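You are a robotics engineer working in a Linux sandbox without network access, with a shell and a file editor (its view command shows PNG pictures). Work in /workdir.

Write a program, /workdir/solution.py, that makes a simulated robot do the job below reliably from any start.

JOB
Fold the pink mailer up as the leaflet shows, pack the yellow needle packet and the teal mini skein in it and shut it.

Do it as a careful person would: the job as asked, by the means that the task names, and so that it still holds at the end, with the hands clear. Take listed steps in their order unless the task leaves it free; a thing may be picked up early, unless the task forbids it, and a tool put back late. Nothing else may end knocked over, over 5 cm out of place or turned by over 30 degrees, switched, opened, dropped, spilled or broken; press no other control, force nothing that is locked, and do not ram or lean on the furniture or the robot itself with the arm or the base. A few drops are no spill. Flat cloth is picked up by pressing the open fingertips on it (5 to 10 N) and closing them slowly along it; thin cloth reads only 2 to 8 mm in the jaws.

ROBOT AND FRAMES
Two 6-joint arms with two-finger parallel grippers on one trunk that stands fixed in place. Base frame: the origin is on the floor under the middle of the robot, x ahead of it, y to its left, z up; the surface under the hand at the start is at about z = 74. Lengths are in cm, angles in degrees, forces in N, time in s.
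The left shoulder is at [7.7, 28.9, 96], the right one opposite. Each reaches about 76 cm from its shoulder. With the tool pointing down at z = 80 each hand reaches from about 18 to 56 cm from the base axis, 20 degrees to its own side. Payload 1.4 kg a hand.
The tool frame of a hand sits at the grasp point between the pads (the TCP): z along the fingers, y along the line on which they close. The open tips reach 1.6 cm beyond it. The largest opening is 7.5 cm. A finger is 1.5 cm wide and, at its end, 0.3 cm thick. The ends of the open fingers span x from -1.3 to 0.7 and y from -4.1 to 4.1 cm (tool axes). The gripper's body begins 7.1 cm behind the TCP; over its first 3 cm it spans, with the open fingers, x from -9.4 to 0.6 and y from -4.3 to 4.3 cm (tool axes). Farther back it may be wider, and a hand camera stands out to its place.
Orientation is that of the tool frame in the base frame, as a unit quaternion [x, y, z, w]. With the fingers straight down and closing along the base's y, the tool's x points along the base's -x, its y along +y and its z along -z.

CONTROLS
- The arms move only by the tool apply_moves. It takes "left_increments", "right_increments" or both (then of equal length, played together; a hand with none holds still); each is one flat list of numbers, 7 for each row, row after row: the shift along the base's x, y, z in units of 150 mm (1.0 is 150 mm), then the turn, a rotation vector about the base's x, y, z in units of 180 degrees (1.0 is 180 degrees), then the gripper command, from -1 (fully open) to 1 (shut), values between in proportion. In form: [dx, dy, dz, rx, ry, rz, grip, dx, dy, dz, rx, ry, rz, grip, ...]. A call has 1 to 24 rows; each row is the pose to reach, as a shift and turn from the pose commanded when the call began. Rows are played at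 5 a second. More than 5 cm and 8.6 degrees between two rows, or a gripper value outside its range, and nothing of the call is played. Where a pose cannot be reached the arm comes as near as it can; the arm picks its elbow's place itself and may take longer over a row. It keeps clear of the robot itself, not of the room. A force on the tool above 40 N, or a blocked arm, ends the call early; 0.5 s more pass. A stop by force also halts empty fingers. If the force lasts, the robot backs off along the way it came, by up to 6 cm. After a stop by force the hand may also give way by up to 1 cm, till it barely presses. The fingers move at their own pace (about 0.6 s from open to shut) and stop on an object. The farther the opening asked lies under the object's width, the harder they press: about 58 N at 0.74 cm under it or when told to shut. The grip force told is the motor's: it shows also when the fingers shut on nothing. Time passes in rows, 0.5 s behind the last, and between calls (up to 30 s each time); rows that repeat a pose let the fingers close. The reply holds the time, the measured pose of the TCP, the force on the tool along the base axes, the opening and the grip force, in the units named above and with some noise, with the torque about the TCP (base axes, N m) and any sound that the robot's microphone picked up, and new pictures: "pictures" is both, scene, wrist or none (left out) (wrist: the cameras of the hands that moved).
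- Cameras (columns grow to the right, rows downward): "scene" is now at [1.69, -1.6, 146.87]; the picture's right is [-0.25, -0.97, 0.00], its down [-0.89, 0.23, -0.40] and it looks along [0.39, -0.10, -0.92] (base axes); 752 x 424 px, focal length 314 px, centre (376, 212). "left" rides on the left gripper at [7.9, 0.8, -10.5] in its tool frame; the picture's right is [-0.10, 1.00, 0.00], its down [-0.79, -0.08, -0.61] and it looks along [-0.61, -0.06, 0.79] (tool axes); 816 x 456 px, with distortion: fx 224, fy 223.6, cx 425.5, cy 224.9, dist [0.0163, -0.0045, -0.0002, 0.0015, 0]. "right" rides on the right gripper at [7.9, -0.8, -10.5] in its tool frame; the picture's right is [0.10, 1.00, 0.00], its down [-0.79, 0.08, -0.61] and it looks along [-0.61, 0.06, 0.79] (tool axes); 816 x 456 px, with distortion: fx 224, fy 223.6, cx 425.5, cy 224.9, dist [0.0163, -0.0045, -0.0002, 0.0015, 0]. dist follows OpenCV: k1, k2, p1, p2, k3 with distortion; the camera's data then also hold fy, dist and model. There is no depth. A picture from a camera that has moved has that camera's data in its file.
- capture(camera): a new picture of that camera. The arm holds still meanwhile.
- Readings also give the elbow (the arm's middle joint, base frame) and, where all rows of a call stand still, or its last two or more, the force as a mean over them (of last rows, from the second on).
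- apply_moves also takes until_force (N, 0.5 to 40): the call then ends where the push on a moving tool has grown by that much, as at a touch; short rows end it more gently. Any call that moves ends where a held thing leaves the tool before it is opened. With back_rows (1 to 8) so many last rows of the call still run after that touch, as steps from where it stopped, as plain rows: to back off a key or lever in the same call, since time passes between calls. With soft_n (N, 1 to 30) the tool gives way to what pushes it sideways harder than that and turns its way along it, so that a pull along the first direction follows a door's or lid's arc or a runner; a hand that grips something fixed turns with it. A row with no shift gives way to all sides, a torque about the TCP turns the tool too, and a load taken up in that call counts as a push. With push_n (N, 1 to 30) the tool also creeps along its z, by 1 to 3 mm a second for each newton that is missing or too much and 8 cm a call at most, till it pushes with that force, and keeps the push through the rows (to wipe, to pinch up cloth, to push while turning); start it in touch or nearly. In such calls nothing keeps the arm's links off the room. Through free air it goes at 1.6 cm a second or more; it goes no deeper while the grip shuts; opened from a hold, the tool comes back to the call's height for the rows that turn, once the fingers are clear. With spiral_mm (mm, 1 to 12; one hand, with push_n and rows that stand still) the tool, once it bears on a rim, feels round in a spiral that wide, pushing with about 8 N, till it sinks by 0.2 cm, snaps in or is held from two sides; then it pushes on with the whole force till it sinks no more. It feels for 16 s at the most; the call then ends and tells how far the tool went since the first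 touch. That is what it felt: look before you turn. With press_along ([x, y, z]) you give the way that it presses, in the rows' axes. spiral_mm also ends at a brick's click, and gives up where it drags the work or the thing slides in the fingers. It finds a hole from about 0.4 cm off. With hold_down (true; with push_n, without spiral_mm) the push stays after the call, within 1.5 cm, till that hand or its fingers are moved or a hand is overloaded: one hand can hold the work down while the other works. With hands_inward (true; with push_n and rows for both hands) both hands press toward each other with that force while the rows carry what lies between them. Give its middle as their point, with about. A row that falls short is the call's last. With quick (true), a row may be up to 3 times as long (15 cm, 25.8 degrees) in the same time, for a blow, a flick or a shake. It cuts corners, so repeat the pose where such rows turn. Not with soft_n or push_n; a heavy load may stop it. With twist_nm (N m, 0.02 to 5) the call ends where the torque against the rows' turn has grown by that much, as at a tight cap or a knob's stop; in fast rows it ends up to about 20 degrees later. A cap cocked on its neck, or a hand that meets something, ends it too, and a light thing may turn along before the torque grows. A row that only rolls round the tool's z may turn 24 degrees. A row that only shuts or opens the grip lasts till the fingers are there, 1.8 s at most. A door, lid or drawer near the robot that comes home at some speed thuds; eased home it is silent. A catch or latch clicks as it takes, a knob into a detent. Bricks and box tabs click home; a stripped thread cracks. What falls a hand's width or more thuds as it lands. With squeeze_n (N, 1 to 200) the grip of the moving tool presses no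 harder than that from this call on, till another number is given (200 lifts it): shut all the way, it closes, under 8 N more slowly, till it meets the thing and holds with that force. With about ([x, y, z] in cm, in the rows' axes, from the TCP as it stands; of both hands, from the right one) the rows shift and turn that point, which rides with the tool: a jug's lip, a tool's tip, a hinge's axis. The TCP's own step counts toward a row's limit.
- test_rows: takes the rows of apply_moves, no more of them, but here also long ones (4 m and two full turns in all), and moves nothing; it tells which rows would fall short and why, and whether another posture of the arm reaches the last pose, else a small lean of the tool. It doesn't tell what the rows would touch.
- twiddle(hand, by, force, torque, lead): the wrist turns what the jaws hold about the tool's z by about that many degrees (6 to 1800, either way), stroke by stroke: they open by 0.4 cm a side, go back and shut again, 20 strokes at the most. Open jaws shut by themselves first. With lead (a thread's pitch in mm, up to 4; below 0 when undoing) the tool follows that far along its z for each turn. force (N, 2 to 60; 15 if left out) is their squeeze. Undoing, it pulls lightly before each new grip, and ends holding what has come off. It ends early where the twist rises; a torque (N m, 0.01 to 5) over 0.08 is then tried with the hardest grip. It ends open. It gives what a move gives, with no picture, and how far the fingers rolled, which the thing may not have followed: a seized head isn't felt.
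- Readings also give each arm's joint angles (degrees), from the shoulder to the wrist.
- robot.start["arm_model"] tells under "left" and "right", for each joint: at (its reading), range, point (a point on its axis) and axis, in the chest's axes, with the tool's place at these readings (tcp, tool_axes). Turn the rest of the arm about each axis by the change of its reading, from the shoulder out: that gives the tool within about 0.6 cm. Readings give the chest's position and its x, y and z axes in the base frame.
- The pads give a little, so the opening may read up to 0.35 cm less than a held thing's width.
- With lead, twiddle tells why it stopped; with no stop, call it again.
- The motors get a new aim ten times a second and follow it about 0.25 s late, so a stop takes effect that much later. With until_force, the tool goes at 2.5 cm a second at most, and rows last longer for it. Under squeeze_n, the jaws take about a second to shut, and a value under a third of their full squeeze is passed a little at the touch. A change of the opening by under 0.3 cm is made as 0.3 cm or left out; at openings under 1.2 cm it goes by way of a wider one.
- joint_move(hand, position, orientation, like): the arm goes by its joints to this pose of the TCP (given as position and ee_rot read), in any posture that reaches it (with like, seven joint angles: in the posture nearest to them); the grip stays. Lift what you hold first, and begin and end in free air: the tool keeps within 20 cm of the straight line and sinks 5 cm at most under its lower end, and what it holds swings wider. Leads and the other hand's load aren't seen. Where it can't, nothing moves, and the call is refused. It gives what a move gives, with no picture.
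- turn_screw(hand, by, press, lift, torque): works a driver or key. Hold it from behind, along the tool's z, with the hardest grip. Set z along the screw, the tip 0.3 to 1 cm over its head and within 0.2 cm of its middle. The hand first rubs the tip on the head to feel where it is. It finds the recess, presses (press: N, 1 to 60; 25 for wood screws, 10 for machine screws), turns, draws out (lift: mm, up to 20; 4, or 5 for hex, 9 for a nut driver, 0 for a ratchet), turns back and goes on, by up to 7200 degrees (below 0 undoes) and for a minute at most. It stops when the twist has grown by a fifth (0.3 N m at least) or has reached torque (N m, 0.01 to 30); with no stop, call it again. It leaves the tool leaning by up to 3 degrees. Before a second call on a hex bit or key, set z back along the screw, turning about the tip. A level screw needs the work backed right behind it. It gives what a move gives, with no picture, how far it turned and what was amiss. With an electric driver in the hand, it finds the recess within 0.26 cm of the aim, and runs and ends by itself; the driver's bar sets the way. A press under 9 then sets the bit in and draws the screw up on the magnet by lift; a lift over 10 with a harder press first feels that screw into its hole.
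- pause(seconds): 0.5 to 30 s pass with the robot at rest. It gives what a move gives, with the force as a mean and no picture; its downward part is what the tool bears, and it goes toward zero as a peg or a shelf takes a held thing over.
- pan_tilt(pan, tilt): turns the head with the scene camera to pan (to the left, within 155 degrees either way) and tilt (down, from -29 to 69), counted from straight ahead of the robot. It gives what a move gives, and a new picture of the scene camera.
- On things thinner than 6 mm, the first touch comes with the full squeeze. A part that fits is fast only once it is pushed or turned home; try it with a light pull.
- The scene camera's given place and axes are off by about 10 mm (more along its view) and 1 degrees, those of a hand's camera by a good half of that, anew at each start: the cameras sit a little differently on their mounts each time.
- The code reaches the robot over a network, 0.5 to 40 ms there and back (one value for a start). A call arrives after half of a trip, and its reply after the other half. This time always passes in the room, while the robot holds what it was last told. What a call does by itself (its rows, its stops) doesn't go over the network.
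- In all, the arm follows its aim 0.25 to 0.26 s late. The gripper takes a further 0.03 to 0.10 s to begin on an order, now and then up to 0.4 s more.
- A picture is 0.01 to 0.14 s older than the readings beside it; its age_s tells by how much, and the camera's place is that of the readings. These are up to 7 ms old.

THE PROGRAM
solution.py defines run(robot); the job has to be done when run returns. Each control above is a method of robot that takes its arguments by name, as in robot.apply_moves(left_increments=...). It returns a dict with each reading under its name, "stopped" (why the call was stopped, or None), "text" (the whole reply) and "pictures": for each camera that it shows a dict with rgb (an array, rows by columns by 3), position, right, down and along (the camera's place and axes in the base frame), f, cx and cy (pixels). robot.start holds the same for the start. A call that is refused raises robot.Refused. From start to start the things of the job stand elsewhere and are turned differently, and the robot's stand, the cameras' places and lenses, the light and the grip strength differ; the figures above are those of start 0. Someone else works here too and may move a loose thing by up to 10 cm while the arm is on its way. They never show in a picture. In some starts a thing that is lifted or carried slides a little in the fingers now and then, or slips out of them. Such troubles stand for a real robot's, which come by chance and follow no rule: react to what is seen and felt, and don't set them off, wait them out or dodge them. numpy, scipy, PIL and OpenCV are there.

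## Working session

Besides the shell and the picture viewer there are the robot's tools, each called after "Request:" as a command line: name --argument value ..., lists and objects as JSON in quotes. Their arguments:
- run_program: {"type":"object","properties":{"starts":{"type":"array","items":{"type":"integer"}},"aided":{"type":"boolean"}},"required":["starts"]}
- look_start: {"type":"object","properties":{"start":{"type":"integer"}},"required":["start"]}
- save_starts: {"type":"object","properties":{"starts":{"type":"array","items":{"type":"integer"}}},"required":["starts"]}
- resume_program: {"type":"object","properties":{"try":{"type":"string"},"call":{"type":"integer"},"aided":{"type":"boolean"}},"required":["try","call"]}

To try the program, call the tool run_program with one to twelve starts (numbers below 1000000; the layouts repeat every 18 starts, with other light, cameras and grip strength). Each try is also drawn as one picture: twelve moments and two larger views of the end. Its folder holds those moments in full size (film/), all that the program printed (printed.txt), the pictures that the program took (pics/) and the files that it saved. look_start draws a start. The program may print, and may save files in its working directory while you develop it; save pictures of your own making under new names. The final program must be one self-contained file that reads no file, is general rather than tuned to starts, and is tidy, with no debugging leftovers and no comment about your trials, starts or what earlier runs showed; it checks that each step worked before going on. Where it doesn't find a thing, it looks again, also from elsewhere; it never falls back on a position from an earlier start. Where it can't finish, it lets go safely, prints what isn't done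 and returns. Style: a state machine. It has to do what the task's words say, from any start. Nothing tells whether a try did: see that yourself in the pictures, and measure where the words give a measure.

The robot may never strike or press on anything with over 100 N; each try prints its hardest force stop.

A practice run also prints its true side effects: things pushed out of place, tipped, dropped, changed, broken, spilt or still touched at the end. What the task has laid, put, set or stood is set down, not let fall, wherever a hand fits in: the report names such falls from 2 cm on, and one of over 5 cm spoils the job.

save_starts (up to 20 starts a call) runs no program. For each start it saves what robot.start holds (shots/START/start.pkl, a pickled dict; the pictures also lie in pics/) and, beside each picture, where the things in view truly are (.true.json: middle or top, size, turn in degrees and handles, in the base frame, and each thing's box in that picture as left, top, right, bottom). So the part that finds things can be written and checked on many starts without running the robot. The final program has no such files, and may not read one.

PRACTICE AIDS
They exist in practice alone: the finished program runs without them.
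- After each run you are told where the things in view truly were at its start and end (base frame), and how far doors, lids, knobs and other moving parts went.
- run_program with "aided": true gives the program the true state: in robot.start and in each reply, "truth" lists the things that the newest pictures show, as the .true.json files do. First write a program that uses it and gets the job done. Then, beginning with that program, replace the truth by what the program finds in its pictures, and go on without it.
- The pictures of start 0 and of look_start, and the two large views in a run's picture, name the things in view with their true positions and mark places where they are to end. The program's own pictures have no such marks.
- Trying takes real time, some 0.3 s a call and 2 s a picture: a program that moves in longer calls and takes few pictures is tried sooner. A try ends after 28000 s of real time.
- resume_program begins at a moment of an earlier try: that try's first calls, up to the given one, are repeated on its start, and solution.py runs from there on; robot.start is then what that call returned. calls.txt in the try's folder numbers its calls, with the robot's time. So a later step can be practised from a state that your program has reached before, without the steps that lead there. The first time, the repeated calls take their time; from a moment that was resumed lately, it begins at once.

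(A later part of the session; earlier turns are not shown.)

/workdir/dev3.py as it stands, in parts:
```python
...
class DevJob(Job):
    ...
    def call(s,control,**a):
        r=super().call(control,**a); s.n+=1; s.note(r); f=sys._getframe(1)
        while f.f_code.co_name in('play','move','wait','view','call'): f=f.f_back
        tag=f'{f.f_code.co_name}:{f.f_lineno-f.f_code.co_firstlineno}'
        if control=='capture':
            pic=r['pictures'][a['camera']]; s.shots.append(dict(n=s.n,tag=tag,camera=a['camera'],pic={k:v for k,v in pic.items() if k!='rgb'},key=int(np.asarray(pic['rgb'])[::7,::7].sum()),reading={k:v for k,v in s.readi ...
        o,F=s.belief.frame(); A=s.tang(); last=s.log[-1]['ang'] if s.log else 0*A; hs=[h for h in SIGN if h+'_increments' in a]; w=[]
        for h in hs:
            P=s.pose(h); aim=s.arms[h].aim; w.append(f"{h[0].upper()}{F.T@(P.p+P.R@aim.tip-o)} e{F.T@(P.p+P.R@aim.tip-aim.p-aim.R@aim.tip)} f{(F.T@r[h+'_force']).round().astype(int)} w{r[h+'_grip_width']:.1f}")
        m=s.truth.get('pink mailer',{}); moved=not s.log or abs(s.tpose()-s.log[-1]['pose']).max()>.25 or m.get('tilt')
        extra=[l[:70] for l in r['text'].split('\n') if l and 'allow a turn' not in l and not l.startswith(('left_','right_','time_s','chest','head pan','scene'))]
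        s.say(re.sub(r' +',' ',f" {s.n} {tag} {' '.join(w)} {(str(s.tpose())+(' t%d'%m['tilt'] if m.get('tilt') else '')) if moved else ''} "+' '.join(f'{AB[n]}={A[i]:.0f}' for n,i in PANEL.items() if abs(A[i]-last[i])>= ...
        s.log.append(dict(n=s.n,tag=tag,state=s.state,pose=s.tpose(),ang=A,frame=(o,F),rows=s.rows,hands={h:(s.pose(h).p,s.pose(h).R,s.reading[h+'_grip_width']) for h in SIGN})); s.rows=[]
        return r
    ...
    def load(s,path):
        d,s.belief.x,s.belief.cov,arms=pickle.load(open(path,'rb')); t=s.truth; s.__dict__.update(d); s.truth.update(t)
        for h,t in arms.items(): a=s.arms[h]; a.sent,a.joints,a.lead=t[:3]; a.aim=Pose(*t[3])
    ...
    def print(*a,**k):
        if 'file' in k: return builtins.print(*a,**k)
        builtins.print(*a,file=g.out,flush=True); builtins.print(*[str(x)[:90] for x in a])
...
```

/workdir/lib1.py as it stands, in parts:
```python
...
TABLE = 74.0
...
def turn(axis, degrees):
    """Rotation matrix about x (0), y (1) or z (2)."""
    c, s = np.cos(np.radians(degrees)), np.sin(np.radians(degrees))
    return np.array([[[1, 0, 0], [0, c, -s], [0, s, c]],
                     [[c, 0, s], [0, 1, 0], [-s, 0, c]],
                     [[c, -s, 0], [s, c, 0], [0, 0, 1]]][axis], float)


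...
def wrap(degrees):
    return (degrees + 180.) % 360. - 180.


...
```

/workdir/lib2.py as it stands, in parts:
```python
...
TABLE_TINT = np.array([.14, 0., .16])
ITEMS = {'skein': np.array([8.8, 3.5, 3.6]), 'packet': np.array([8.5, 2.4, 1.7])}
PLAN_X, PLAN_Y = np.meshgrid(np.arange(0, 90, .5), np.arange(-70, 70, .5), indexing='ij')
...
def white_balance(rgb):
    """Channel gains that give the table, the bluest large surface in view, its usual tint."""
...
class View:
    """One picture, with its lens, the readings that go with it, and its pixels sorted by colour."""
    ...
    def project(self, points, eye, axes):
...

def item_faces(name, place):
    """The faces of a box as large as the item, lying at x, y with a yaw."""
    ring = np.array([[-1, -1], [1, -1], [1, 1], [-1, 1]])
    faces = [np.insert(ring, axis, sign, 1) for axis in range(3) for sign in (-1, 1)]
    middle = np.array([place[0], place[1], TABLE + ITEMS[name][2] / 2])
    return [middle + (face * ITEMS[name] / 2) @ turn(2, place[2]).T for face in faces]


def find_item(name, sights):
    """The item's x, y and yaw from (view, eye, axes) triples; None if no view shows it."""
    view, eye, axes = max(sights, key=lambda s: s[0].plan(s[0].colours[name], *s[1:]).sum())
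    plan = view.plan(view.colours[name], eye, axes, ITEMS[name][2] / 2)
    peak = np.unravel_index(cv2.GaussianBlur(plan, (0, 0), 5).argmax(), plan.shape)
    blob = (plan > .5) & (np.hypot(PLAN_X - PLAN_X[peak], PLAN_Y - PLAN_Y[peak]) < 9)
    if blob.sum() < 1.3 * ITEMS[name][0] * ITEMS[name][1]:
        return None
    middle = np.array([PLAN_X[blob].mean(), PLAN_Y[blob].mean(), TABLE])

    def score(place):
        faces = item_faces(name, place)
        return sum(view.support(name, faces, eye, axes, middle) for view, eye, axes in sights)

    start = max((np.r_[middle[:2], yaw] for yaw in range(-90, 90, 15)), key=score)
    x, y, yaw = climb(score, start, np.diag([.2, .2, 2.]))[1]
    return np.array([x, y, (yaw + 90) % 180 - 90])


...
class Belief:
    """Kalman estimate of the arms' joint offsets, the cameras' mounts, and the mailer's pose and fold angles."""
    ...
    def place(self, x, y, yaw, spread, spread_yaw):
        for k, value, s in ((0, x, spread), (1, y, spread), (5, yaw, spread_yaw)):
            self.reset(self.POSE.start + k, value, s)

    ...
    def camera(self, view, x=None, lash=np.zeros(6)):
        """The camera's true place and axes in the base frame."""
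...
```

```bash
cd /workdir && sed -n 1,340p job.py
```

```text
from lib3 import *

# ---------------------------------------------------------------- the job
# Points and attitudes are written for the right hand; Rig.on mirrors them for the left.

SQUARE = -90.
WALLS_X, TRAY_X = 44.5, 36.5
HINGE = np.array([0, 5.9, 6.455])
PALM = np.array([.4, 0, -7.])
HAND_CORNERS = np.array([[x, y, z] for x, z in ((.6, -6.3), (-9.4, -6.3), (-9.4, -9.5), (10.4, -10.4), (10.4, -13.3))
                         for y in ((-1.5, 1.5) if x > 1 else (-4.3, 4.3))])


def cos_sin(degrees):
    return np.cos(np.radians(degrees)), np.sin(np.radians(degrees))


def side_wall_point(angles, distance):
    """u, v, z of a point on the inner side wall, this far from its crease, and the wall's direction there."""
    point, direction = np.array([9.33, 0, CARD / 2]), 0
    for angle, length in zip(angles, (6.3, .7, distance)):
        direction += angle
        point = point + length * np.insert(cos_sin(direction), 1, 0)
    return point, direction


def plan_mask(polygons, margin):
    """What these polygons cover from above, with a margin in cm, on the grid PLAN_X, PLAN_Y."""
    mask = np.zeros(PLAN_X.shape, np.uint8)
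    for polygon in polygons:
        cv2.fillPoly(mask, [np.round(2 * (polygon[:, 1::-1] - [PLAN_Y[0, 0], PLAN_X[0, 0]])).astype(np.int32)], 1)
    return cv2.dilate(mask, cv2.getStructuringElement(cv2.MORPH_ELLIPSE, (int(4 * margin) + 1,) * 2)) > 0


class Job(Rig):
    """State machine. Each state does one step; then the robot looks, and what it sees decides the next state."""

    def __init__(self, robot):
        super().__init__(robot)
        self.items, self.locked, self.tries = {}, set(), {}
        self.outcomes, self.exits, self.clicks = [{}], {}, 0
        self.table, self.flat_x, self.near_edge = None, None, None

    def call(self, control, **arguments):
        reply = super().call(control, **arguments)
        self.clicks += reply['text'].count('click')
        return reply

    # ------------------------------------------------------------ state machine

    def run(self):
        state = self.next_state()
        while state:
            self.tries[state] = self.tries.get(state, 0) + 1
            if self.tries[state] > (9 if state == ('align',) else 5):
                return print('Not done: gave up at the step', *state)
            self.step(state)
            state = self.next_state()
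        print('Done: the mailer is folded, packed and shut.')

    def step(self, state):
        self.outcomes = [{}]
        try:
            getattr(self, state[0])(*state[1:])
        except Trouble as trouble:
            print(*state, 'was cut short:', trouble)
            self.back_off()
        self.withdraw()
        if self.table is not None:
            self.review()

    def next_state(self):
        angle, tried = self.belief.angle, lambda *state: self.tries.get(state, 0)
        if self.table is None:
            return 'explore',
        if not tried('calibrate'):
            return 'calibrate',
        if len(self.locked) == 2 and angle('lid') > 84 and all(map(self.is_packed, ITEMS)):
            return None
        for name in ITEMS:
            if name not in self.items:
                return 'search', name
            if not self.is_packed(name) and self.is_in_the_way(name):
                return 'park', name
        if angle('back') < 20:
            return ('lift_back',) if self.stands_at(self.flat_x, 1.3, 3) else ('align',)
        if not self.locked:
            if angle('back') < 68 or angle('front') < 30 and not self.stands_at(WALLS_X, 3, 8):
                return 'set_back',
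            if angle('front') < 68:
                return 'raise_front',
        if len(self.locked) < 2:
            if not self.stands_at(WALLS_X + 1, 4, 9):
                return 'shift', WALLS_X
            sides = [side for side in ('right', 'left') if side not in self.locked]
            for side in sides:
                if min(angle(side + ' back ear'), angle(side + ' front ear')) < 60:
                    return 'fold_ears', side
            if not self.locked and min(angle('back'), angle('front')) < 81 and tried('square_up') < 2:
                return 'square_up',
            return 'roll_side', sides[0]
        if angle('flap') < 45:
            return 'bend_flap',
        for side in ('right', 'left'):
            if angle(side + ' wing') < 87:
                return 'bend_wing', side
        if not self.stands_at(TRAY_X, 2, 6):
            return 'shift', TRAY_X
        for name in ITEMS:
            if not self.is_packed(name):
                return 'pack', name
        return 'shut',

    def stands_at(self, x, within, within_yaw):
        pose = self.belief.x[Belief.POSE]
        return abs(pose[0] - x) < within and abs(pose[1]) < 1.5 * within and abs(wrap(pose[5] - SQUARE)) < within_yaw

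    def foresee(self, *outcomes):
        """Notes how the step may leave the panels; it may also leave them as they are."""
        self.outcomes = [*outcomes, {panel: self.belief.angle(panel) for panel in outcomes[0]}]

    # ------------------------------------------------------------ looking

    def lookout(self, side):
        """A pose beside the mailer from which the hand's camera sees all of it."""
        x, y = self.belief.frame()[0][:2]
        R = turn(2, SQUARE) @ attitude(10, 20, 10)
        R = R if side == 'right' else R * np.outer([1, -1, 1], [1, -1, 1])
        tip = [np.clip(x, 34, 47) - 5, np.clip(y, -10, 10) + 19 * SIGN[side], TABLE + 14]
        return Pose(tip - R @ TIP, R, 7.5)

    def move_aside(self):
        self.move(squeeze=200, **{side: Pose([28, 40 * s, 102], DOWN, 7.5) for side, s in SIGN.items()})

    def back_off(self):
        """Eases off, loosens the grip and draws back each hand that has no way out of its own."""
        for side, arm in self.arms.items():
            if side not in self.exits:
                now = self.pose(side).moved(width=min(7.5, self.reading[side + '_grip_width'] + 1.5))
                try:
                    self.move(step=1.5, squeeze=200, **{side: [now, now.moved([0, 0, 3] - 5 * now.R[:, 2])]})
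                except Trouble as trouble:
                    print('Could not draw back:', trouble)

    def withdraw(self):
        """Takes the working hand away from the mailer, then the one that holds it."""
        for side in sorted(SIGN, key=lambda side: side in self.exits):
            for path in self.exits.pop(side, []) + [self.lookout(side)]:
                try:
                    self.move(step=1.5 if isinstance(path, list) else 3, squeeze=200, **{side: path})
                except Trouble as trouble:
                    print('Could not withdraw:', trouble)

    def review(self):
        """Finds out where the mailer and the items are and how the panels stand."""
        belief = self.belief
        views = [self.view(camera) for camera in ('scene', 'left', 'right')]
        belief.unsettle(1.5)
        belief.choose(views, self.outcomes)
        if belief.misfit(views[0]) > .12:
            belief.locate(views[0])
            belief.choose(views, self.outcomes)
        belief.update(views, (12, 8, 5, 3, 3))
        for name in ITEMS:
            place = find_item(name, [(views[0], *belief.camera(views[0]))])
            if place is not None:
                self.items[name] = place

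    def glance(self, side):
        """Looks again just before a touch, through the hand's own camera."""
        view = self.view(side)
        if self.belief.misfit(view) > .12:
            raise Trouble('the mailer is no longer where it was')
        self.belief.loosen(.2, .5)
        self.belief.update([view])

    def explore(self):
        """Finds the blank, and how much of the table is free."""
        self.move_aside()
        pan, tilt = ((0, 60), (0, 50), (20, 60), (-20, 60), (0, 68))[self.tries['explore',] - 1]
        self.call('pan_tilt', pan=pan, tilt=tilt)
        view = self.view('scene')
        self.belief.locate(view)
        self.belief.choose([view], [{}])
        if self.belief.misfit(view) > .12:
            raise Trouble('the blank is not in view')
        seen = view.plan(np.any(list(view.colours.values()), 0), *self.belief.camera(view)) > .5
        seen = cv2.morphologyEx(seen.astype('u1'), cv2.MORPH_CLOSE, np.ones((5, 5), 'u1'))
        seen = cv2.morphologyEx(seen, cv2.MORPH_OPEN, np.ones((9, 9), 'u1'))
        outline = max(cv2.findContours(seen, cv2.RETR_EXTERNAL, cv2.CHAIN_APPROX_SIMPLE)[0], key=cv2.contourArea)
        self.table = cv2.fillPoly(np.zeros_like(seen), [cv2.convexHull(outline)], 1) > 0
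        ahead, strip = PLAN_X[:, 0], abs(PLAN_Y[0]) < 13
        self.near_edge = ahead[self.table[:, strip].all(1).argmax()]
        far = np.append(ahead[(ahead > 56) & (seen[:, strip].mean(1) < .85)], 90)[0]
        self.flat_x = float(np.clip(max(far - 32, self.near_edge + 5), 30.5, 34))

    def calibrate(self):
        """Looks at the flat blank from many sides to learn how far hands and cameras are from their readings."""
        belief, views = self.belief, []
        x, y = belief.frame()[0][:2]
        middle = np.array([np.clip(x, 37, 42), np.clip(y, -6, 6), TABLE])
        for side, s in SIGN.items():
            own = []
            for u, v, z, yaw, inward, ahead in ((10, -3, 13, 20, 0, 0), (9, 1, 8, 80, 15, 0), (6, 3, 7, 40, 35, 10),
                                                (6, 0, 8, -10, 30, 0), (9, 0, 7, 0, -10, 20), (12, 3, 18, 90, 40, -5)):
                R = turn(2, SQUARE) @ attitude(yaw, inward, ahead) * np.outer([1, -s, 1], [1, -s, 1])
                self.move(**{side: Pose(middle + [v, s * u, z] - R @ TIP, R, 7.5)})
                own.append(self.view(side))
            self.move(**{side: self.lookout(side)})
            belief.learn_finger_ends(own)
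            views += own
        views.append(self.view('scene'))
        belief.loosen(1, 2)
        before = belief.x.copy(), belief.cov.copy()
        for view in views[::-1]:
            belief.update([view], (12, 8, 5, 3, 3), belief.aim_camera(view))
        start, (belief.x, belief.cov) = belief.x, before
        belief.x, belief.cov, _ = belief.fit(views, (8, 5, 3, 3), start)

    # ------------------------------------------------------------ the items

    def is_packed(self, name):
        origin, frame = self.belief.frame()
        u, v = (self.items[name][:2] - origin[:2]) @ frame[:2, :2] if name in self.items else (99, 99)
        return len(self.locked) == 2 and abs(u) < 8 and abs(v) < 5.3

    def work_area(self):
        """Where the mailer and the hands will pass, on the grid PLAN_X, PLAN_Y."""
        area = (abs(PLAN_Y) < 28) | (abs(PLAN_Y) < 35) & (PLAN_X > 42)
        if self.belief.angle('back') < 20:
            now, trial = self.belief.x[Belief.POSE], self.belief.x.copy()
            for part in np.linspace(0, 1, 13):
                trial[Belief.POSE] = now + part * ([self.flat_x, 0, *now[2:5], SQUARE] - now)
                area |= plan_mask(self.belief.polygons(trial), 1.5)
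        return area

    def is_in_the_way(self, name):
        if self.choose_grasp(name, packing=True) is None:
            return True
        return len(self.locked) < 2 and np.any(self.work_area() & plan_mask(item_faces(name, self.items[name]), 0))

    def is_clear(self, side, pose):
        """Whether the arm reaches this pose with room to spare, clear of the robot's stand and the mailer."""
        q = self.joints_for(side, pose)
        corners = pose.p + HAND_CORNERS @ pose.R.T
        if joint_margin(q) < 4 or q[2] < 28 or np.any((corners[:, 0] < 17.5) & (corners[:, 2] < 87)):
            return False
        origin, frame = self.belief.frame()
        rim = rim_points(np.zeros(3), self.belief.x[Belief.ANGLES])[1]
        x, y, z = ((origin + rim[rim[:, 2] > 1] @ frame.T - pose.p) @ pose.R).T
        return not np.any((abs(y) < 6) & (z < 2.5) & (x > np.maximum(1.3 * z - 3.5, -10.5)) & (x < np.where(z < -9, 11.5, 1.5)))

    def item_pose(self, place, tilt, height, width):
        R = turn(2, place[2]) @ tilt
        return Pose([place[0], place[1], TABLE + height] - R @ TIP, R, width)

    def choose_grasp(self, name, packing=False):
        """The hand, and its orientation relative to the item, that suit best; None if there are none."""
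        place, options = self.items[name], []
        side = 'left' if place[1] > 0 else 'right'
        for flip in (0, 180):
            for lean in (32,) if packing else (15, 0, 32, -15, 45, -32):
                for sway in (0,) if packing else (0, 10, -10, 20, -20, 30, -30):
                    tilt = turn(2, flip) @ turn(0, sway) @ turn(1, -lean) @ DOWN
                    if all(self.is_clear(side, self.item_pose(place, tilt, height, 6.5)) for height in (.8, 7)):
                        options.append((abs(lean - 15) + 5 * abs(sway) + abs(wrap(place[2] + flip)) / 4, flip, tilt))
        return (side, *min(options, key=lambda option: option[0])[1:]) if options else None

    def take(self, name, packing=False):
        """Grips the item where it lies."""
        grasp = self.choose_grasp(name, packing)
        if grasp is None:
            raise Trouble(f'no hand gets at the {name}')
        side, flip, tilt = grasp
        place = self.items.pop(name)
        self.move(**{side: self.item_pose(place, tilt, 7, 6.5)})
        view = self.view(side)
        found = find_item(name, [(view, *self.belief.camera(view))])
        if found is not None:
            self.items[name] = found.copy()
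            found[2] = place[2] + wrap(2 * (found[2] - place[2])) / 2
        if found is None or np.hypot(*(found - place)[:2]) > 3 or abs(found[2] - place[2]) > 20:
            raise Trouble(f'the {name} is no longer where it was')
        self.move(step=1.5, **{side: [self.item_pose(found, tilt, height, 6.5) for height in (4, .8)]})
        self.move(squeeze=18, **{side: self.item_pose(found, tilt, .8, 0)})
        if not 1.2 < self.reading[side + '_grip_width'] < 4.5:
            raise Trouble(f'the {name} is not in the jaws')
        del self.items[name]
        self.move(step=1.5, carrying=True, **{side: self.item_pose(found, tilt, 2.3, 0)})
        return side, flip, tilt

    def search(self, name):
        """Looks for an item that is not in view, with the arms out of the way and then from the hands."""
        attempt = self.tries['search', name] - 1
        self.move(**{side: Pose([(28, 20, 36)[attempt % 3], (40, 48, 24)[attempt % 3] * s, 102], DOWN, 7.5)
                     for side, s in SIGN.items()})
        views = [self.view(camera) for camera in ('scene', 'left', 'right')]
        place = find_item(name, [(view, *self.belief.camera(view)) for view in views])
        if place is not None:
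            self.items[name], self.tries['search', name] = place, 0

    def park(self, name):
        """Sets the item down beside the work, where it is easy to take again."""
        s = 1 if self.items[name][1] > 0 else -1
        taken = ~self.table | self.work_area()
        for other in set(self.items) - {name}:
            taken |= plan_mask(item_faces(other, self.items[other]), 5)
        crowded = cv2.blur(taken.astype('f4'), (13, 23))
        cost = np.hypot(2 * (PLAN_X - 35), PLAN_Y - 37 * s) + 300 * crowded + 100 * (PLAN_X < 34)
        x, y = PLAN_X.flat[cost.argmin()], PLAN_Y.flat[cost.argmin()]
        side, flip, tilt = self.take(name)
        spot = (x, y, -flip)
        self.move(step=2, carrying=True, **{side: self.item_pose(spot, tilt, 2.3, 0)})
        self.move(step=.7, carrying=True, **{side: self.item_pose(spot, tilt, .8, 0)})
        self.move(squeeze=200, **{side: self.item_pose(spot, tilt, .8, 6.5)})
        self.move(**{side: self.item_pose(spot, tilt, 8, 6.5)})
        self.items[name] = np.array([x, y, 0.])

    def pack(self, name):
        """Carries the item over the side wall and lays it on the tray's floor."""
        side = self.take(name, packing=True)[0]
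        origin, frame = self.belief.frame()
        u, opening = 3., self.reading[side + '_grip_width'] + 1.8
        for other in filter(self.is_packed, self.items):
            u = 3. * SIGN[side] * np.sign((self.items[other][:2] - origin[:2]) @ frame[:2, 0])

        def at(u, v, z, width=0.):
            return self.on(side, (u, v, z), attitude(0, 0, 32), width)

        self.move(step=2, carrying=True, **{side: [at(18, -2, 2.3), at(17, -2, 6), at(15, -4, 8.5), at(u, -4, 8.5),
                                                   at(u, -.6, 8.2), at(u, .4, 7)]})
        self.move(step=1, carrying=True, **{side: at(u, .4, 1.1)})
        self.move(squeeze=200, **{side: at(u, .4, 1.1, opening)})
        self.move(**{side: [at(u, -1, 6, opening), at(u, -4, 10, opening), at(14, -4, 12, opening)]})

    # ------------------------------------------------------------ holding and moving the mailer

    def align(self):
        """One stroke that drags the flat blank toward its working place, under two fingertips."""
        now = self.belief.x[Belief.POSE][[0, 1, 5]]
```

```bash
cd /workdir && sed -n 340,700p job.py
```

```text
        now = self.belief.x[Belief.POSE][[0, 1, 5]]
        way = np.array([self.flat_x, 0, SQUARE]) - now
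        way *= min(1, 38 / max(abs(way[2]), 1))
        spots = np.array([(u, v, 0) for u in np.arange(-20, 21, 2.5) for v in np.arange(-10, 28, 2.5)])
        room = cv2.erode(PANEL_MASKS.any(0).astype('u1'), np.ones((31, 31), 'u1'))
        spots = spots[room[(10 * spots[:, 1] + 150).astype(int), (10 * spots[:, 0] + 250).astype(int)] > 0]
        tracks = np.array([spots @ turn(2, yaw).T + [x, y, TABLE + CARD] for x, y, yaw in
                           now + np.outer(np.linspace(0, 1, 7), way)])
        x, y = tracks[..., 0], tracks[..., 1]
        strain = np.maximum(max(29, self.near_edge + 2) - x, x - 45).max(0).clip(0)
        apart = (y[:, :, None] - y[:, None, :]).min(0)
        worth = -abs(apart - 26) - 4 * (strain[:, None] + strain) - .3 * abs(y[3][:, None] + y[3])
        chosen = dict(zip(SIGN, np.unravel_index(worth.argmax(), worth.shape)))

        def press(side, k, height=0., force=(0, 0, 0)):
            R = turn(0, -10 * SIGN[side]) @ DOWN
            return Pose(tracks[k, chosen[side]] + [0, 0, height] - R @ TIP, R, 0, force)

        def pull(side, k):
            return 6 * (.5 * unit(tracks[k, chosen[side]] - tracks[k - 1, chosen[side]]) - [0, 0, 1])

        self.move(**{side: [press(side, 0, 10), press(side, 0, 3)] for side in SIGN})
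        self.glance('right')
        self.move(step=.7, **{side: [press(side, 0, .2), press(side, 0, 0, (0, 0, -6))] for side in SIGN})
        self.move(step=1, **{side: [press(side, k, 0, pull(side, k)) for k in range(1, 7)] for side in SIGN})
        self.move(step=1, **{side: press(side, 6, 0, pull(side, 6) - 3 * self.miss(side) * [1, 1, 0]) for side in SIGN})
        self.belief.place(*now + way, 1, 3)
        self.move(step=1, **{side: [press(side, 6, .3), press(side, 6, 5)] for side in SIGN})

    def hold_base(self, side, u, v, R=attitude(90, 35, 2), force=10):
        """Pins the base to the table with the shut fingers."""
        way = [self.on(side, point, R, 0) for point in ((u + 5, -1, 11), (u, -1, 4), (u, v, 2), (u, v, .4))]
        self.move(**{side: way[:3]})
        self.exits[side] = [way[:0:-1], way[0]]
        self.move(step=.7, **{side: [way[3], self.on(side, (u, v, .2), R, 0, (0, 0, -force))]})

    def hold_tray(self, side, x):
        """Grips the front wall, slides the tray to this distance from the robot and presses it down."""
        def at(width, z=3.2, force=0):
            return self.on(side, (2.6, -5.9, z), attitude(90, 42, 0), width, (0, 0, -force))

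        self.move(**{side: at(4, 10)})
        self.glance(side)
        self.move(step=1.5, **{side: at(4)})
        self.move(squeeze=200, **{side: at(0)})
        if not self.stands_at(x, 1, 3):
            self.belief.place(x, 0, SQUARE, .4, 1.5)
            self.move(step=1.5, **{side: at(0)})
        self.exits[side] = [[at(0), at(4)], at(4, 10)]
        self.move(**{side: at(0, force=10)})

    def shift(self, x):
        self.hold_tray('left', x)

    def feel_table(self, side, pose, tip=TIP):
        """The height at which this fingertip just clears the table."""
        self.move(step=.6, **{side: [pose, pose.moved(force=(0, 0, -4))]})
        now = self.pose(side)
        return (now.p + now.R @ (tip * [1, -SIGN[side], 1]))[2] - TABLE + .2

    def pinch_up(self, side, crease, away, length, R, finger, top, squeeze=14, press=23, behind=.7):
        """Lifts a flat panel's edge: one finger pins the card behind the crease, the other closes on the edge."""
        away = np.array([*away, 0.])
        anchor, axis = np.array([*crease, .2]) - behind * away, np.cross(away, [0, 0, 1])

        def at(angle, width=None, force=0, height=0):
            edge = length * np.array(cos_sin(angle)) + [behind, -CARD]
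            tilted = spin(axis * np.degrees(np.arctan2(edge[1], edge[0]))) @ R
            tip = fingertip(finger, width or np.linalg.norm(edge) - .15)
            return self.on(side, anchor + [0, 0, height], tilted, width or 3, (0, 0, -force), tip)

        self.move(**{side: [at(0, 7.5, height=8), at(0, 7.5, height=2.5)]})
        self.glance(side)
        self.move(step=.5, **{side: [at(0, 7.5), at(0, 7.5, 8)]})
        self.move(squeeze=squeeze, **{side: at(0, force=press)})
        self.move(step=.4, **{side: [at(angle, force=press) for angle in np.linspace(0, top, 7)[1:]]})
        self.wait(12)
        pose = self.arms[side].aim
        self.move(squeeze=200, **{side: pose.moved(width=7.5)})
        self.move(**{side: pose.moved((0, 0, 4), 7.5)})

    # ------------------------------------------------------------ back and front wall

    def lift_back(self):
        """Slides a finger under the lid's right wing and swings lid and back wall up by it."""
        self.foresee({'back': 45, 'lid': 1, 'right wing': 13}, {'back': 0, 'lid': 0, 'right wing': 10})
        lower = fingertip(-1, 7.5)

        def flat(u, z):
            return self.on('right', (u, 18.5, z), attitude(0, 66), 7.5, tip=lower)

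        def swung(angle, u=11, force=2.3):
            c, s = cos_sin(angle)
            return self.on('right', (u, 5.9 + 13 * c, 13 * s), attitude(0, 66, angle / 2), 7.5,
                           (0, -force * s, force * c), lower)

        self.pinch_up('right', (8.2, 19), (1, 0), 5.48, attitude(0, 0, 28), 1, 35, behind=.9)
        self.move(right=flat(17, 4))
        self.hold_base('left', 0, 0, attitude(75, 15, 22), 14)
        floor = self.feel_table('right', flat(15.5, .6), lower)
        self.move(step=.7, right=[flat(15, floor), flat(11.2, floor)])
        self.move(step=1.5, right=[swung(angle) for angle in range(10, 96, 17)])
        self.wait(5)
        self.move(step=1.5, right=[swung(80, force=0), swung(60, force=0), swung(42, force=0), swung(42, 18, 0)])

    def set_back(self):
        """Takes the back wall by its ear, draws the blank away from the robot and overfolds the wall."""
        self.foresee({'back': 82, 'lid': 0, 'right back ear': 0}, {'back': 55, 'lid': 0, 'right back ear': 0})
        now = self.belief.angle('back')

        def at(angle, lean=None, width=0, out=0, force=0):
            R, (c, s) = attitude(-90, 30, (lean or angle) - 90), cos_sin(angle)
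            return self.on('right', [12.2, 5.9 + 3.5 * c, .15 + 3.5 * s] - out * R[:, 2], R, width, (0, 0, -force))

        lean = max(now, 68)
        self.move(right=[self.on('right', (24, 6, 13), attitude(-10, 35, 5), 5), at(now, lean, 5, 8)])
        self.glance('right')
        self.move(step=1, right=at(now, lean, 5))
        self.move(squeeze=200, right=at(max(now, 55), lean))
        self.move(right=at(max(now, 72)))
        self.belief.place(WALLS_X, 0, SQUARE, 1, 3)
        self.move(step=1, right=at(85))
        self.move(step=1, right=[at(angle, force=2) for angle in (100, 120, 135, 143)])
        self.wait(15)
        self.move(step=1, right=[at(angle) for angle in (120, 100, 82)])
        self.move(right=[at(82, width=4), at(82, width=4, out=8), self.on('right', (24, 2, 13), attitude(-30, 25, 5))])

    def raise_front(self):
        """Slides a finger under the front wall's edge and overfolds the wall."""
        self.foresee({'front': 84}, {'front': 45}, {'front': 9})
        now = self.belief.angle('front')

        def at(angle, force, gap=0):
            ahead, inward = np.interp(angle, (10, 50), (38, 45)), np.interp(angle, (20, 110), (8, 38))
            depth, width = np.interp(angle, (50, 100), (.7, 1.1)), np.interp(angle, (60, 130), (2.2, 1.3))
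            (c, s), (along, up) = cos_sin(angle), cos_sin(max(angle, 90 - ahead))
            normal = np.array([0, up, along])
            point = [6, -5.9 - 6.26 * c + depth * along - gap, .15 + 6.26 * s - depth * up] - .3 * normal
            point[2] = max(point[2], floor)
            return self.on('right', point, attitude(90, inward, ahead), width, force * normal, fingertip(1, width))

        def holder(push):
            return self.on('left', (-3, 2, .2), attitude(90, 35, 2), 0, (0, -push, -10))

        floor, start = .7, max(now, 9)
        if now < 14:
            self.move(right=self.on('right', (10, -8, 10), attitude(60, 20), 7.5))
            self.pinch_up('right', (6, -5.9), (0, -1), 6.26, attitude(90, 25, 6), -1, 28, 19, 25, .75)
        self.move(right=at(9, 0, 1).moved((0, 0, 3 + start / 10), 2.2))
        self.hold_base('left', -3, 2)
        floor = self.feel_table('right', at(9, 0, 1), fingertip(1, 2.2))
        self.move(step=.7, right=at(9, 0, 1))
        self.move(step=.5, right=at(9, 3), left=holder(1))
        self.move(step=.8, right=[at(angle, 5.5) for angle in (13, 20, *range(30, 141, 10))], left=holder(2))
        self.wait(15)
        self.move(step=1, right=[at(angle, 0) for angle in range(140, 59, -20)], left=holder(0))
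        self.move(right=self.arms['right'].aim.moved((-1, 0, 3)))

    # ------------------------------------------------------------ ears and side walls

    def fold_ears(self, side):
        """Pushes the two ears of one side round from behind, well past the right angle."""
        ears = {1: side + ' back ear', -1: side + ' front ear'}
        self.foresee(*({ears[1]: back, ears[-1]: front} for back, front in ((85, 85), (85, 0), (0, 85))))

        def at(end, angle, force=0, shift=(0, 0, 0)):
            c, s = cos_sin(angle)
            ahead = np.interp(angle, (0, 140), (0, 25) if end > 0 else (22, -8))
            inward = np.interp(angle, (0, 60), (40, 30)) if end > 0 else 30
            point = np.add([9 + 4.3 * c + .5 * s, end * (6.3 - 4.3 * s + .5 * c), 2.6], shift)
            return self.on(side, point, attitude(-75, inward, ahead), 0, (-force * s, -force * c * end, 0))

        self.hold_base(OTHER[side], 2, 0)
        for end, ear in ears.items():
            if self.belief.angle(ear) > 60:
                continue
            if end > 0:
                self.move(**{side: [at(end, -26, shift=(8, -4, 7)), at(end, -26, shift=(5, 0, 1))]})
            else:
                self.move(**{side: at(end, -16, shift=(0, 0, 6))})
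            self.move(step=1.5, **{side: at(end, -26 if end > 0 else -16)})
            self.move(step=.8, **{side: [at(end, angle, 2) for angle in (15, 30, 45, 60, 75, 90, 110, 125, 143)]})
            self.wait(10)
            self.move(step=1.2, **{side: [at(end, angle) for angle in (120, 100, 80, 55)]})
            self.move(**{side: at(end, 55, shift=(2, 0, 6))})

    def square_up(self):
        """Pulls back and front wall upright by two ears, so that the side walls will roll over the ears."""
        self.foresee({'back': 84, 'front': 84})
        grips = {side: (end, self.belief.angle(wall), self.belief.angle(f'{side} {wall} ear'))
                 for side, end, wall in (('left', 1, 'back'), ('right', -1, 'front'))}

        def at(side, width, upright, out=0, force=0):
            end, wall, ear = grips[side]
            tilt, ear = turn(0, 0 if upright else end * (wall - 90)), 90 if upright else ear
            R, (c, s) = tilt @ turn(2, end * (90 - ear)) @ attitude(0, 0, 42 if end > 0 else 20), cos_sin(ear)
            point = [0, end * 5.9, .15] + tilt @ [9 + 3.4 * c, -end * 3.4 * s, 3.2] - out * R[:, 2]
            return self.on(side, point, R, width, (0, 0, -force))

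        self.move(**{side: at(side, 3.5, False, 7) for side in SIGN})
        self.move(step=1.2, **{side: at(side, 3.5, False) for side in SIGN})
        self.move(squeeze=200, **{side: at(side, 0, False) for side in SIGN})
        self.move(step=.5, **{side: at(side, 0, True, force=5) for side in SIGN})
        self.wait(5)
        self.move(**{side: [at(side, 3, True), at(side, 3, True, 7)] for side in SIGN})

    def roll_side(self, side):
        """Scoops up the side panels, rolls them over the ears and presses the tabs into their slots."""
        panels = [side + ' outer', side + ' top', side + ' inner']
        self.foresee(*(dict(zip(panels, angles)) for angles in ((90, 88, 92), (50, 40, 45), (0, 5, 5))))

        def scoop(outer, bend, gap=0., force=0., depth=.9):
            point, direction = side_wall_point((outer, bend / 2, bend / 2), 6.07)
            c, s = cos_sin(max(direction, 51))
            point += [gap - depth * c + .45 * s, -.5, -depth * s - .45 * c]
            point[2] = max(point[2], floor)
            return self.on(side, point, attitude(0, 52), 0, (-force * s, 0, force * c))

        def roll(angles, distance, inward, ahead, width, v=-.5, force=2.5):
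            point, direction = side_wall_point(angles, distance)
            c, s = cos_sin(direction)
            return self.on(side, point + [.35 * s, v, -.35 * c], turn(1, inward) @ attitude(0, 0, ahead), width,
                           (-force * s, 0, force * c), fingertip(1, width))

        def palm(width, u, z, force=0):
            return self.on(side, (u, -3.3, z), attitude(0, 0, 48), width, (0, 0, -force), PALM)

        floor = .8
        self.pinch_up(side, (16.33, -2), (1, 0), 6.07, attitude(0, 0, 28), 1, 36, press=22, behind=.5)
        self.move(**{side: scoop(0, 12, 1.2).moved((0, 0, 4), 0)})
        self.hold_base(OTHER[side], 3, 0)
        floor = self.feel_table(side, scoop(0, 12, 1.2))
        self.move(step=.5, **{side: [scoop(0, 8, 1), scoop(0, 10, 0, 1), scoop(5, 22, 0, 1.5), scoop(15, 26, 0, 1.5)]})
        self.move(step=.8, **{side: [
            scoop(25, 28, 0, 1.5, 1.1), roll((40, 14, 14), 4.8, 50, 10, 0, force=1.5),
            roll((55, 8, 20), 4.6, 48, 20, 3.5), roll((70, 8, 20), 4.3, 46, 25, 7.5),
            roll((90, 10, 22), 3.8, 45, 28, 7.5), roll((90, 22, 32), 3.4, 42, 30, 7.5),
            roll((90, 40, 38), 3.2, 36, 30, 7.5), roll((90, 58, 44), 3.2, 26, 30, 6.4),
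            roll((90, 70, 56), 3.4, 12, 32, 5, 0), roll((90, 75, 76), 3.8, 0, 38, 3.4, 1.2)]})
        self.clicks = 0
        self.move(step=1, squeeze=200, **{side: palm(2.6, 8.3, 7.9)})
        self.move(step=.5, **{side: [palm(1.9, 8.65, 7.4), palm(1.9, 8.65, 6.8, 4), palm(1.9, 8.65, 6.7, 14)]})
        for pose in (palm(0, 9, 6.7, 14), palm(1.4, 9, 6.5, 16), palm(3, 9, 6.5, 16)):
            self.move(**{side: pose})
        if self.clicks >= 2:
            self.locked.add(side)
            self.outcomes = [{'back': 88, 'front': 88}]
            for panel in (*panels, side + ' back ear', side + ' front ear'):
                self.belief.expect(panel, 90, .02)
        self.move(step=1, **{side: palm(3, 9, 7.6)})
        self.move(**{side: palm(3, 9, 14)})

    # ------------------------------------------------------------ the lid

    def lid_lean(self):
        return self.belief.angle('back') + self.belief.angle('lid') - 90

    def bend_flap(self):
        """Takes the tuck flap by its corner and creases it, leaning the lid back to make room for the hand."""
        self.foresee({'flap': 62, 'lid': -10}, {'flap': 25, 'lid': -5})

        def at(lid, flap, width=0., out=0):
            tilt = turn(0, lid + flap)
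            R = tilt @ attitude(90, 55, 0)
            return self.on('right', HINGE + turn(0, lid) @ [0, 0, 11.43] + tilt @ [5, 0, 1.6] - out * R[:, 2], R, width)

        self.hold_tray('left', TRAY_X)
        lid, flap = self.lid_lean(), self.belief.angle('flap')
        self.move(right=[self.on('right', (19, 2, 20), attitude(60, 35, 0), 3.5), at(lid, flap, 3.5, 6)])
        self.glance('right')
        self.move(step=1.5, right=at(lid, flap, 3.5))
        self.move(squeeze=200, right=at(lid, flap))
        self.move(step=1.5, right=[at(lid + part * (-35 - lid), flap + part * (115 - flap))
                                   for part in np.linspace(.1, 1, 10)])
        self.wait(3)
        self.move(step=1.5, right=[at(-15, 90), at(-5, 75), at(0, 62)])
        self.move(right=[at(0, 60, 3), at(0, 60, 3, 8), self.on('right', (19, 0, 20), attitude(60, 35, 0))])

    def bend_wing(self, side):
        """Pushes a wing round from behind, well past the right angle."""
        self.foresee({side + ' wing': 91, 'lid': -10}, {side + ' wing': 55, 'lid': -10})

        def at(angle, force=0, out=0):
            (c, s), tilt = cos_sin(angle), turn(0, self.lid_lean() - 1)
            point, R = np.array([8.2 + 4.1 * c + .3 * s, .3 * c - 4.1 * s, 4.3]), tilt @ attitude(90, 72, 0)
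            width = 5.5 if angle < 100 else np.interp(angle, (100, 125), (.8, 0)) - point[1]
            return self.on(side, HINGE + tilt @ point - out * R[:, 2], R, width, (-force * s, -force * max(c, 0), 0),
                           fingertip(-1, width))

        self.hold_tray(OTHER[side], TRAY_X)
        self.move(**{side: [self.on(side, (21, 6, 14), attitude(90, 55, 0), 5.5), at(-22, out=5)]})
        self.glance(side)
        self.move(step=1.5, **{side: at(-22)})
        self.move(step=.8, **{side: [at(angle, 3) for angle in (*range(5, 160, 10), 160)]})
        self.wait(5 + 8 * self.tries['bend_wing', side])
        self.move(step=1.5, **{side: [at(angle) for angle in (140, 120, 100, 80)]})
        self.move(**{side: at(80, out=8)})

    def shut(self):
        """Pinches flap and lid between two fingertips, swings the flap in behind the front wall, presses the lid home."""
        self.foresee({'lid': 91, 'flap': 88}, {'lid': 45, 'flap': 72}, {'lid': 15, 'flap': 70})

        def fork(lid, flap, width=None, force=3, height=0.):
            pitch = np.interp(lid, (-10, 0, 10, 20, 30, 40, 69), (-5, -18, -18, -15, -3, 10, 40))
            normal, crease = turn(0, lid)[:, 1], HINGE + turn(0, lid) @ [0, 0, 11.43]
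            point = crease + turn(0, lid + flap) @ [0, CARD / 2, 4.4]
            width = width or ((crease - point) @ normal + CARD / 2) / (turn(0, pitch)[:, 1] @ normal)
            return self.on('right', point + [0, 0, height], attitude(90, 38, pitch), width, (0, 0, -force),
                           TIP + [0, width / 2, 0])

        def press(lid, ahead, width, force):
            return self.on('right', HINGE + turn(0, lid) @ [0, CARD / 2, 7], attitude(90, 38, ahead), width,
                           (0, 0, -force), TIP - [0, width / 2, 0])

        lid, flap = self.lid_lean(), self.belief.angle('flap')
        self.move(right=[self.on('right', (14, 2, 24), attitude(70, 30, 0), 7), fork(lid, flap, 7, 0, 2.5)])
        self.glance('right')
        self.move(step=.6, right=[fork(lid, flap, 7, 0), fork(lid + 3, (flap + 98) / 2, 7, 2), fork(lid + 7, 98, 7)])
        self.move(step=.6, right=[fork(lid + 10, 102)] + [
            fork(angle, np.interp(angle, (10, 20, 40, 50), (104, 108, 118, 120)))
            for angle in (10, 20, 30, 40, 50, 58, 64, 69) if angle > lid + 14])
        self.move(step=.6, right=[press(69, 22, 5.2, 3), press(71, 8, 7.5, 4), press(78, 5, 7.5, 5), press(88, 5, 7.5, 5)])
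        self.wait(12)
        self.move(step=1, right=press(90, 5, 7.5, 0).moved((0, 0, 5)))


def run(robot):
    Job(robot).run()
```

```bash
cd /workdir && cat > t_item.py <<'EOF'
import pickle,json,glob,sys
from job import *
np.set_printoptions(precision=1,suppress=True)
tiles=[]
for n in range(18):
    st=pickle.load(open(f'shots/{n}/start.pkl','rb'))
    for cam in ('scene','left'):
        tr=json.load(open(glob.glob(f'shots/{n}/pics/*{cam}.true.json')[0]))
        tr=tr if isinstance(tr,list) else tr.get('things',tr)
        t=[x for x in tr if 'skein' in x['name']]
        if not t: continue
        t=t[0]
        if n==0 and cam=='scene': print(t)
        b=[v for k,v in t.items() if 'box' in k][0]
        cx,cy=(b[0]+b[2])/2,(b[1]+b[3])/2
        r=max(20,int(max(b[2]-b[0],b[3]-b[1])*.7))
        im=cv2.getRectSubPix(np.asarray(st['pictures'][cam]['rgb']),(2*r,2*r),(cx,cy))
        im=cv2.resize(im,(200,200),interpolation=cv2.INTER_CUBIC)
        cv2.putText(im,f"{n}{cam[0]} {t['yaw']:.0f}",(3,14),0,.5,(255,0,0),1)
        tiles.append(im)
while len(tiles)%7: tiles.append(tiles[0]*0)
cv2.imwrite('v/sk.png',np.vstack([np.hstack(tiles[i:i+7]) for i in range(0,len(tiles),7)])[...,::-1])
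EOF
python3 t_item.py
```

```text
{'name': 'teal mini skein', 'centre': [28.7, 20.0, 75.7], 'size': [8.8, 3.5, 3.6], 'yaw': -19.0, 'tilt': 22, 'foot_top_z': [73.2, 78.2], 'box': [248, 224, 268, 261]}Traceback (most recent call last):
  File "/workdir/t_item.py", line 14, in <module>
    b=[v for k,v in t.items() if 'box' in k][0]
      ~~~~~~~~~~~~~~~~~~~~~~~~~~~~~~~~~~~~~~^^^
IndexError: list index out of range
```

View /workdir/v/sk.png

```text
The path /workdir/v/sk.png does not exist. Please provide a valid path.
```

```bash
cd /workdir && sed -i "s/t=\[x for x in tr if 'skein' in x\['name'\]\]/t=[x for x in tr if 'skein' in x['name'] and 'box' in x]/; s/{t\['yaw'\]:.0f}/{t['yaw']:.0f} t{t.get('tilt',0)}/" t_item.py && python3 t_item.py
```

```text
{'name': 'teal mini skein', 'centre': [28.7, 20.0, 75.7], 'size': [8.8, 3.5, 3.6], 'yaw': -19.0, 'tilt': 22, 'foot_top_z': [73.2, 78.2], 'box': [248, 224, 268, 261]}
```

View /workdir/v/sk.png

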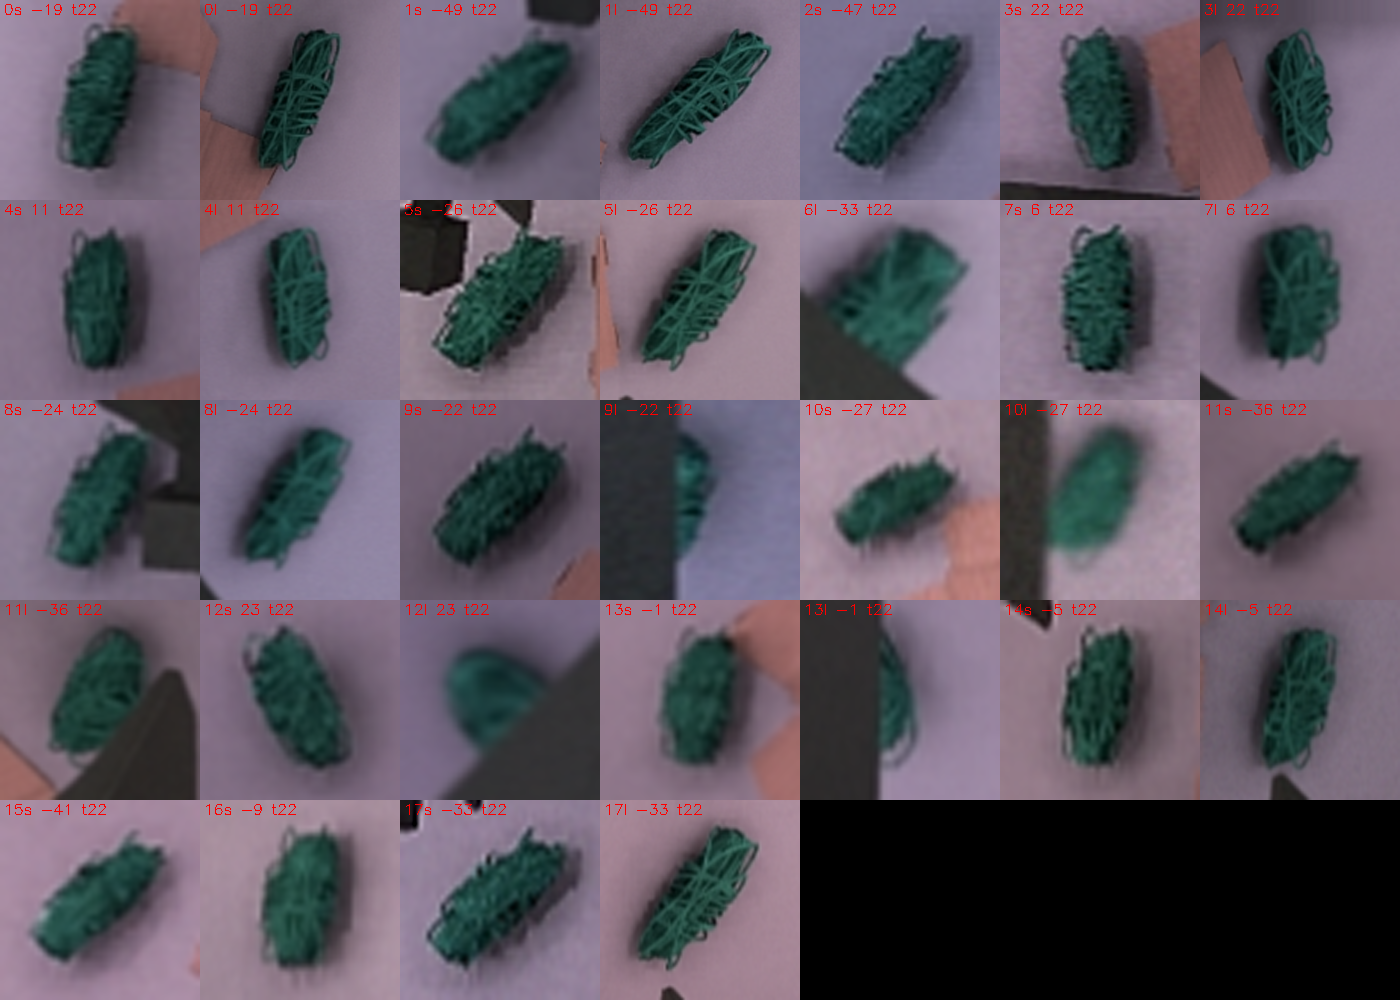

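```bash
cd /workdir && python3 - <<'EOF'
s=open('lib2.py').read()
old=s[s.index("def item_faces"):s.index("def find_item")]
new='''def item_faces(name, place):
    """Polygons that together cover the item, lying at x, y with a yaw: a box's faces, or a barrel's sections."""
    if name == 'skein':
        section = np.array([(x, r * s, 0) for s in (1, -1) for x, r in ((-1, .6), (-.4, 1), (.4, 1), (1, .6))[::s]])
        faces = [section @ turn(0, angle) for angle in range(0, 180, 30)]
    else:
        ring = np.array([[-1, -1], [1, -1], [1, 1], [-1, 1]])
        faces = [np.insert(ring, axis, sign, 1) for axis in range(3) for sign in (-1, 1)]
    middle = np.array([place[0], place[1], TABLE + ITEMS[name][2] / 2])
    return [middle + (face * ITEMS[name] / 2) @ turn(2, place[2]).T for face in faces]


'''
s=s.replace(old,new).replace("np.array([8.8, 3.5, 3.6])","np.array([8.4, 3.3, 3.3])")
open('lib2.py','w').write(s)
EOF
cat > t_item.py <<'EOF'
import pickle,json,glob,sys
from job import *
np.set_printoptions(precision=1,suppress=True)
tiles=[]
for n in range(18):
    st=pickle.load(open(f'shots/{n}/start.pkl','rb')); out=f'{n:2d}'
    for cam,name in (('scene','skein'),('left','skein'),('scene','packet'),('right','packet')):
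        tr=json.load(open(glob.glob(f'shots/{n}/pics/*{cam}.true.json')[0]))
        tr=tr if isinstance(tr,list) else tr.get('things',tr)
        t=[x for x in tr if name in x['name'] and 'box' in x]
        pic=st['pictures'][cam]; v=View(cam,pic,st,white_balance(pic['rgb'])); B=Belief()
        p=find_item(name,[(v,*B.camera(v))])
        if p is None or not t: out+=' '+('-' if p is None else 'ghost').ljust(20); continue
        t=t[0]; e=p-[*t['centre'][:2],t['yaw']]; e[2]=wrap(2*e[2])/2
        out+=' '+str(e).ljust(20)
        if name=='skein' and cam=='scene':
            im=v.rgb.copy(); m=v.colours[name]; im[m]=(im[m]*.5+[120,120,0]).astype('u1')
            c=v.project(np.array([p[0],p[1],75.7]),*B.camera(v)); im=cv2.resize(cv2.getRectSubPix(im,(60,60),tuple(c)),None,fx=4,fy=4,interpolation=cv2.INTER_NEAREST)
            for f in item_faces(name,p): cv2.polylines(im,[np.round((v.project(f,*B.camera(v))-c+30)*4).astype('i4')],True,(255,0,0),1)
            tiles.append(im)
    print(out)
while len(tiles)%6: tiles.append(tiles[0]*0)
cv2.imwrite('v/sk.png',np.vstack([np.hstack(tiles[i:i+6]) for i in range(0,len(tiles),6)])[...,::-1])
EOF
python3 t_item.py
```

```text
 0 [ 2.4 -0.2 -4. ]     [ 0.2 -0.   0. ]     [1.5 1.8 1. ]        [2.3 1.1 8. ]       
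 1 [-1.4 -1.5  3. ]     [-3.   0.8  0. ]     [-0.3 -0.2  4. ]     [-1.9 -1.2 -2. ]    
 2 [-1.9  1.7  2. ]     -                    [-0.8  0.8  3. ]     [ 0.2 -0.3 -1. ]    
 3 [ 0.6  1.4 -3. ]     [-0.7  0.   3. ]     [1.2 0.5 2. ]        [-0.2 -2.   1. ]    
 4 [0.9 1.4 1. ]        [-0.  -0.6  2. ]     [0.4 1.3 3. ]        [ 2.6 -1.5  6. ]    
 5 [-1.6 -1.9 -2. ]     [-0.8  0.3  0. ]     [-0.9 -3.2 -2. ]     [-1.3 -3.2  6. ]    
 6 -                    [1.3 0.3 6. ]        [-1.2  2.7 -3. ]     [ 2.1 -0.   3. ]    
 7 [0.7 0.9 1. ]        [-1.3  2.4  6. ]     [0.6 0.3 5. ]        [-2.1 -1.   7. ]    
 8 [ 1.1  1.1 -4. ]     [-2.1 -2.5  3. ]     [ 1.1  0.8 -2. ]     [-0.8 -1.7  6. ]    
 9 [ 0.2  0.3 -2. ]     -                    [ 0.4 -0.6  0. ]     [ 0.9 -0.2  1. ]    
10 [-0.5  0.2  8. ]     [-0.5 -0.8 -3. ]     [-0.1 -0.3 -6. ]     -                   
11 [-0.4 -2.  -7. ]     [-0.5  1.2  0. ]     [-0.3 -0.7  7. ]     [-2.3 -1.5 -2. ]    
12 [ 0.3 -0.4  2. ]     [ -0.1   1.9 -21. ]  [ 1.  -0.8  1. ]     [-4.5 -1.5  5. ]    
13 [-1.4  1.9  1. ]     -                    [-1.6  0.9  3. ]     [-3.7  0.5  3. ]    
14 [  0.4   1.4 -10. ]  [ 0.7  0.4 -4. ]     [ 0.5 -0.2  1. ]     [ 1.  -0.3 -2. ]    
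15 [0.4 0.2 4. ]        -                    [ 1.  -0.7  2. ]     [-1.1  0.1  2. ]    
16 [ 1.2 -0.1  7. ]     -                    [ 2.6 -0.8  0. ]     [ 0.3 -1.   1. ]    
17 [-1.3  0.8 -3. ]     [-0.2 -1.1 -1. ]     [-0.6  0.1 -5. ]     [-2. -1. -5.]       
```

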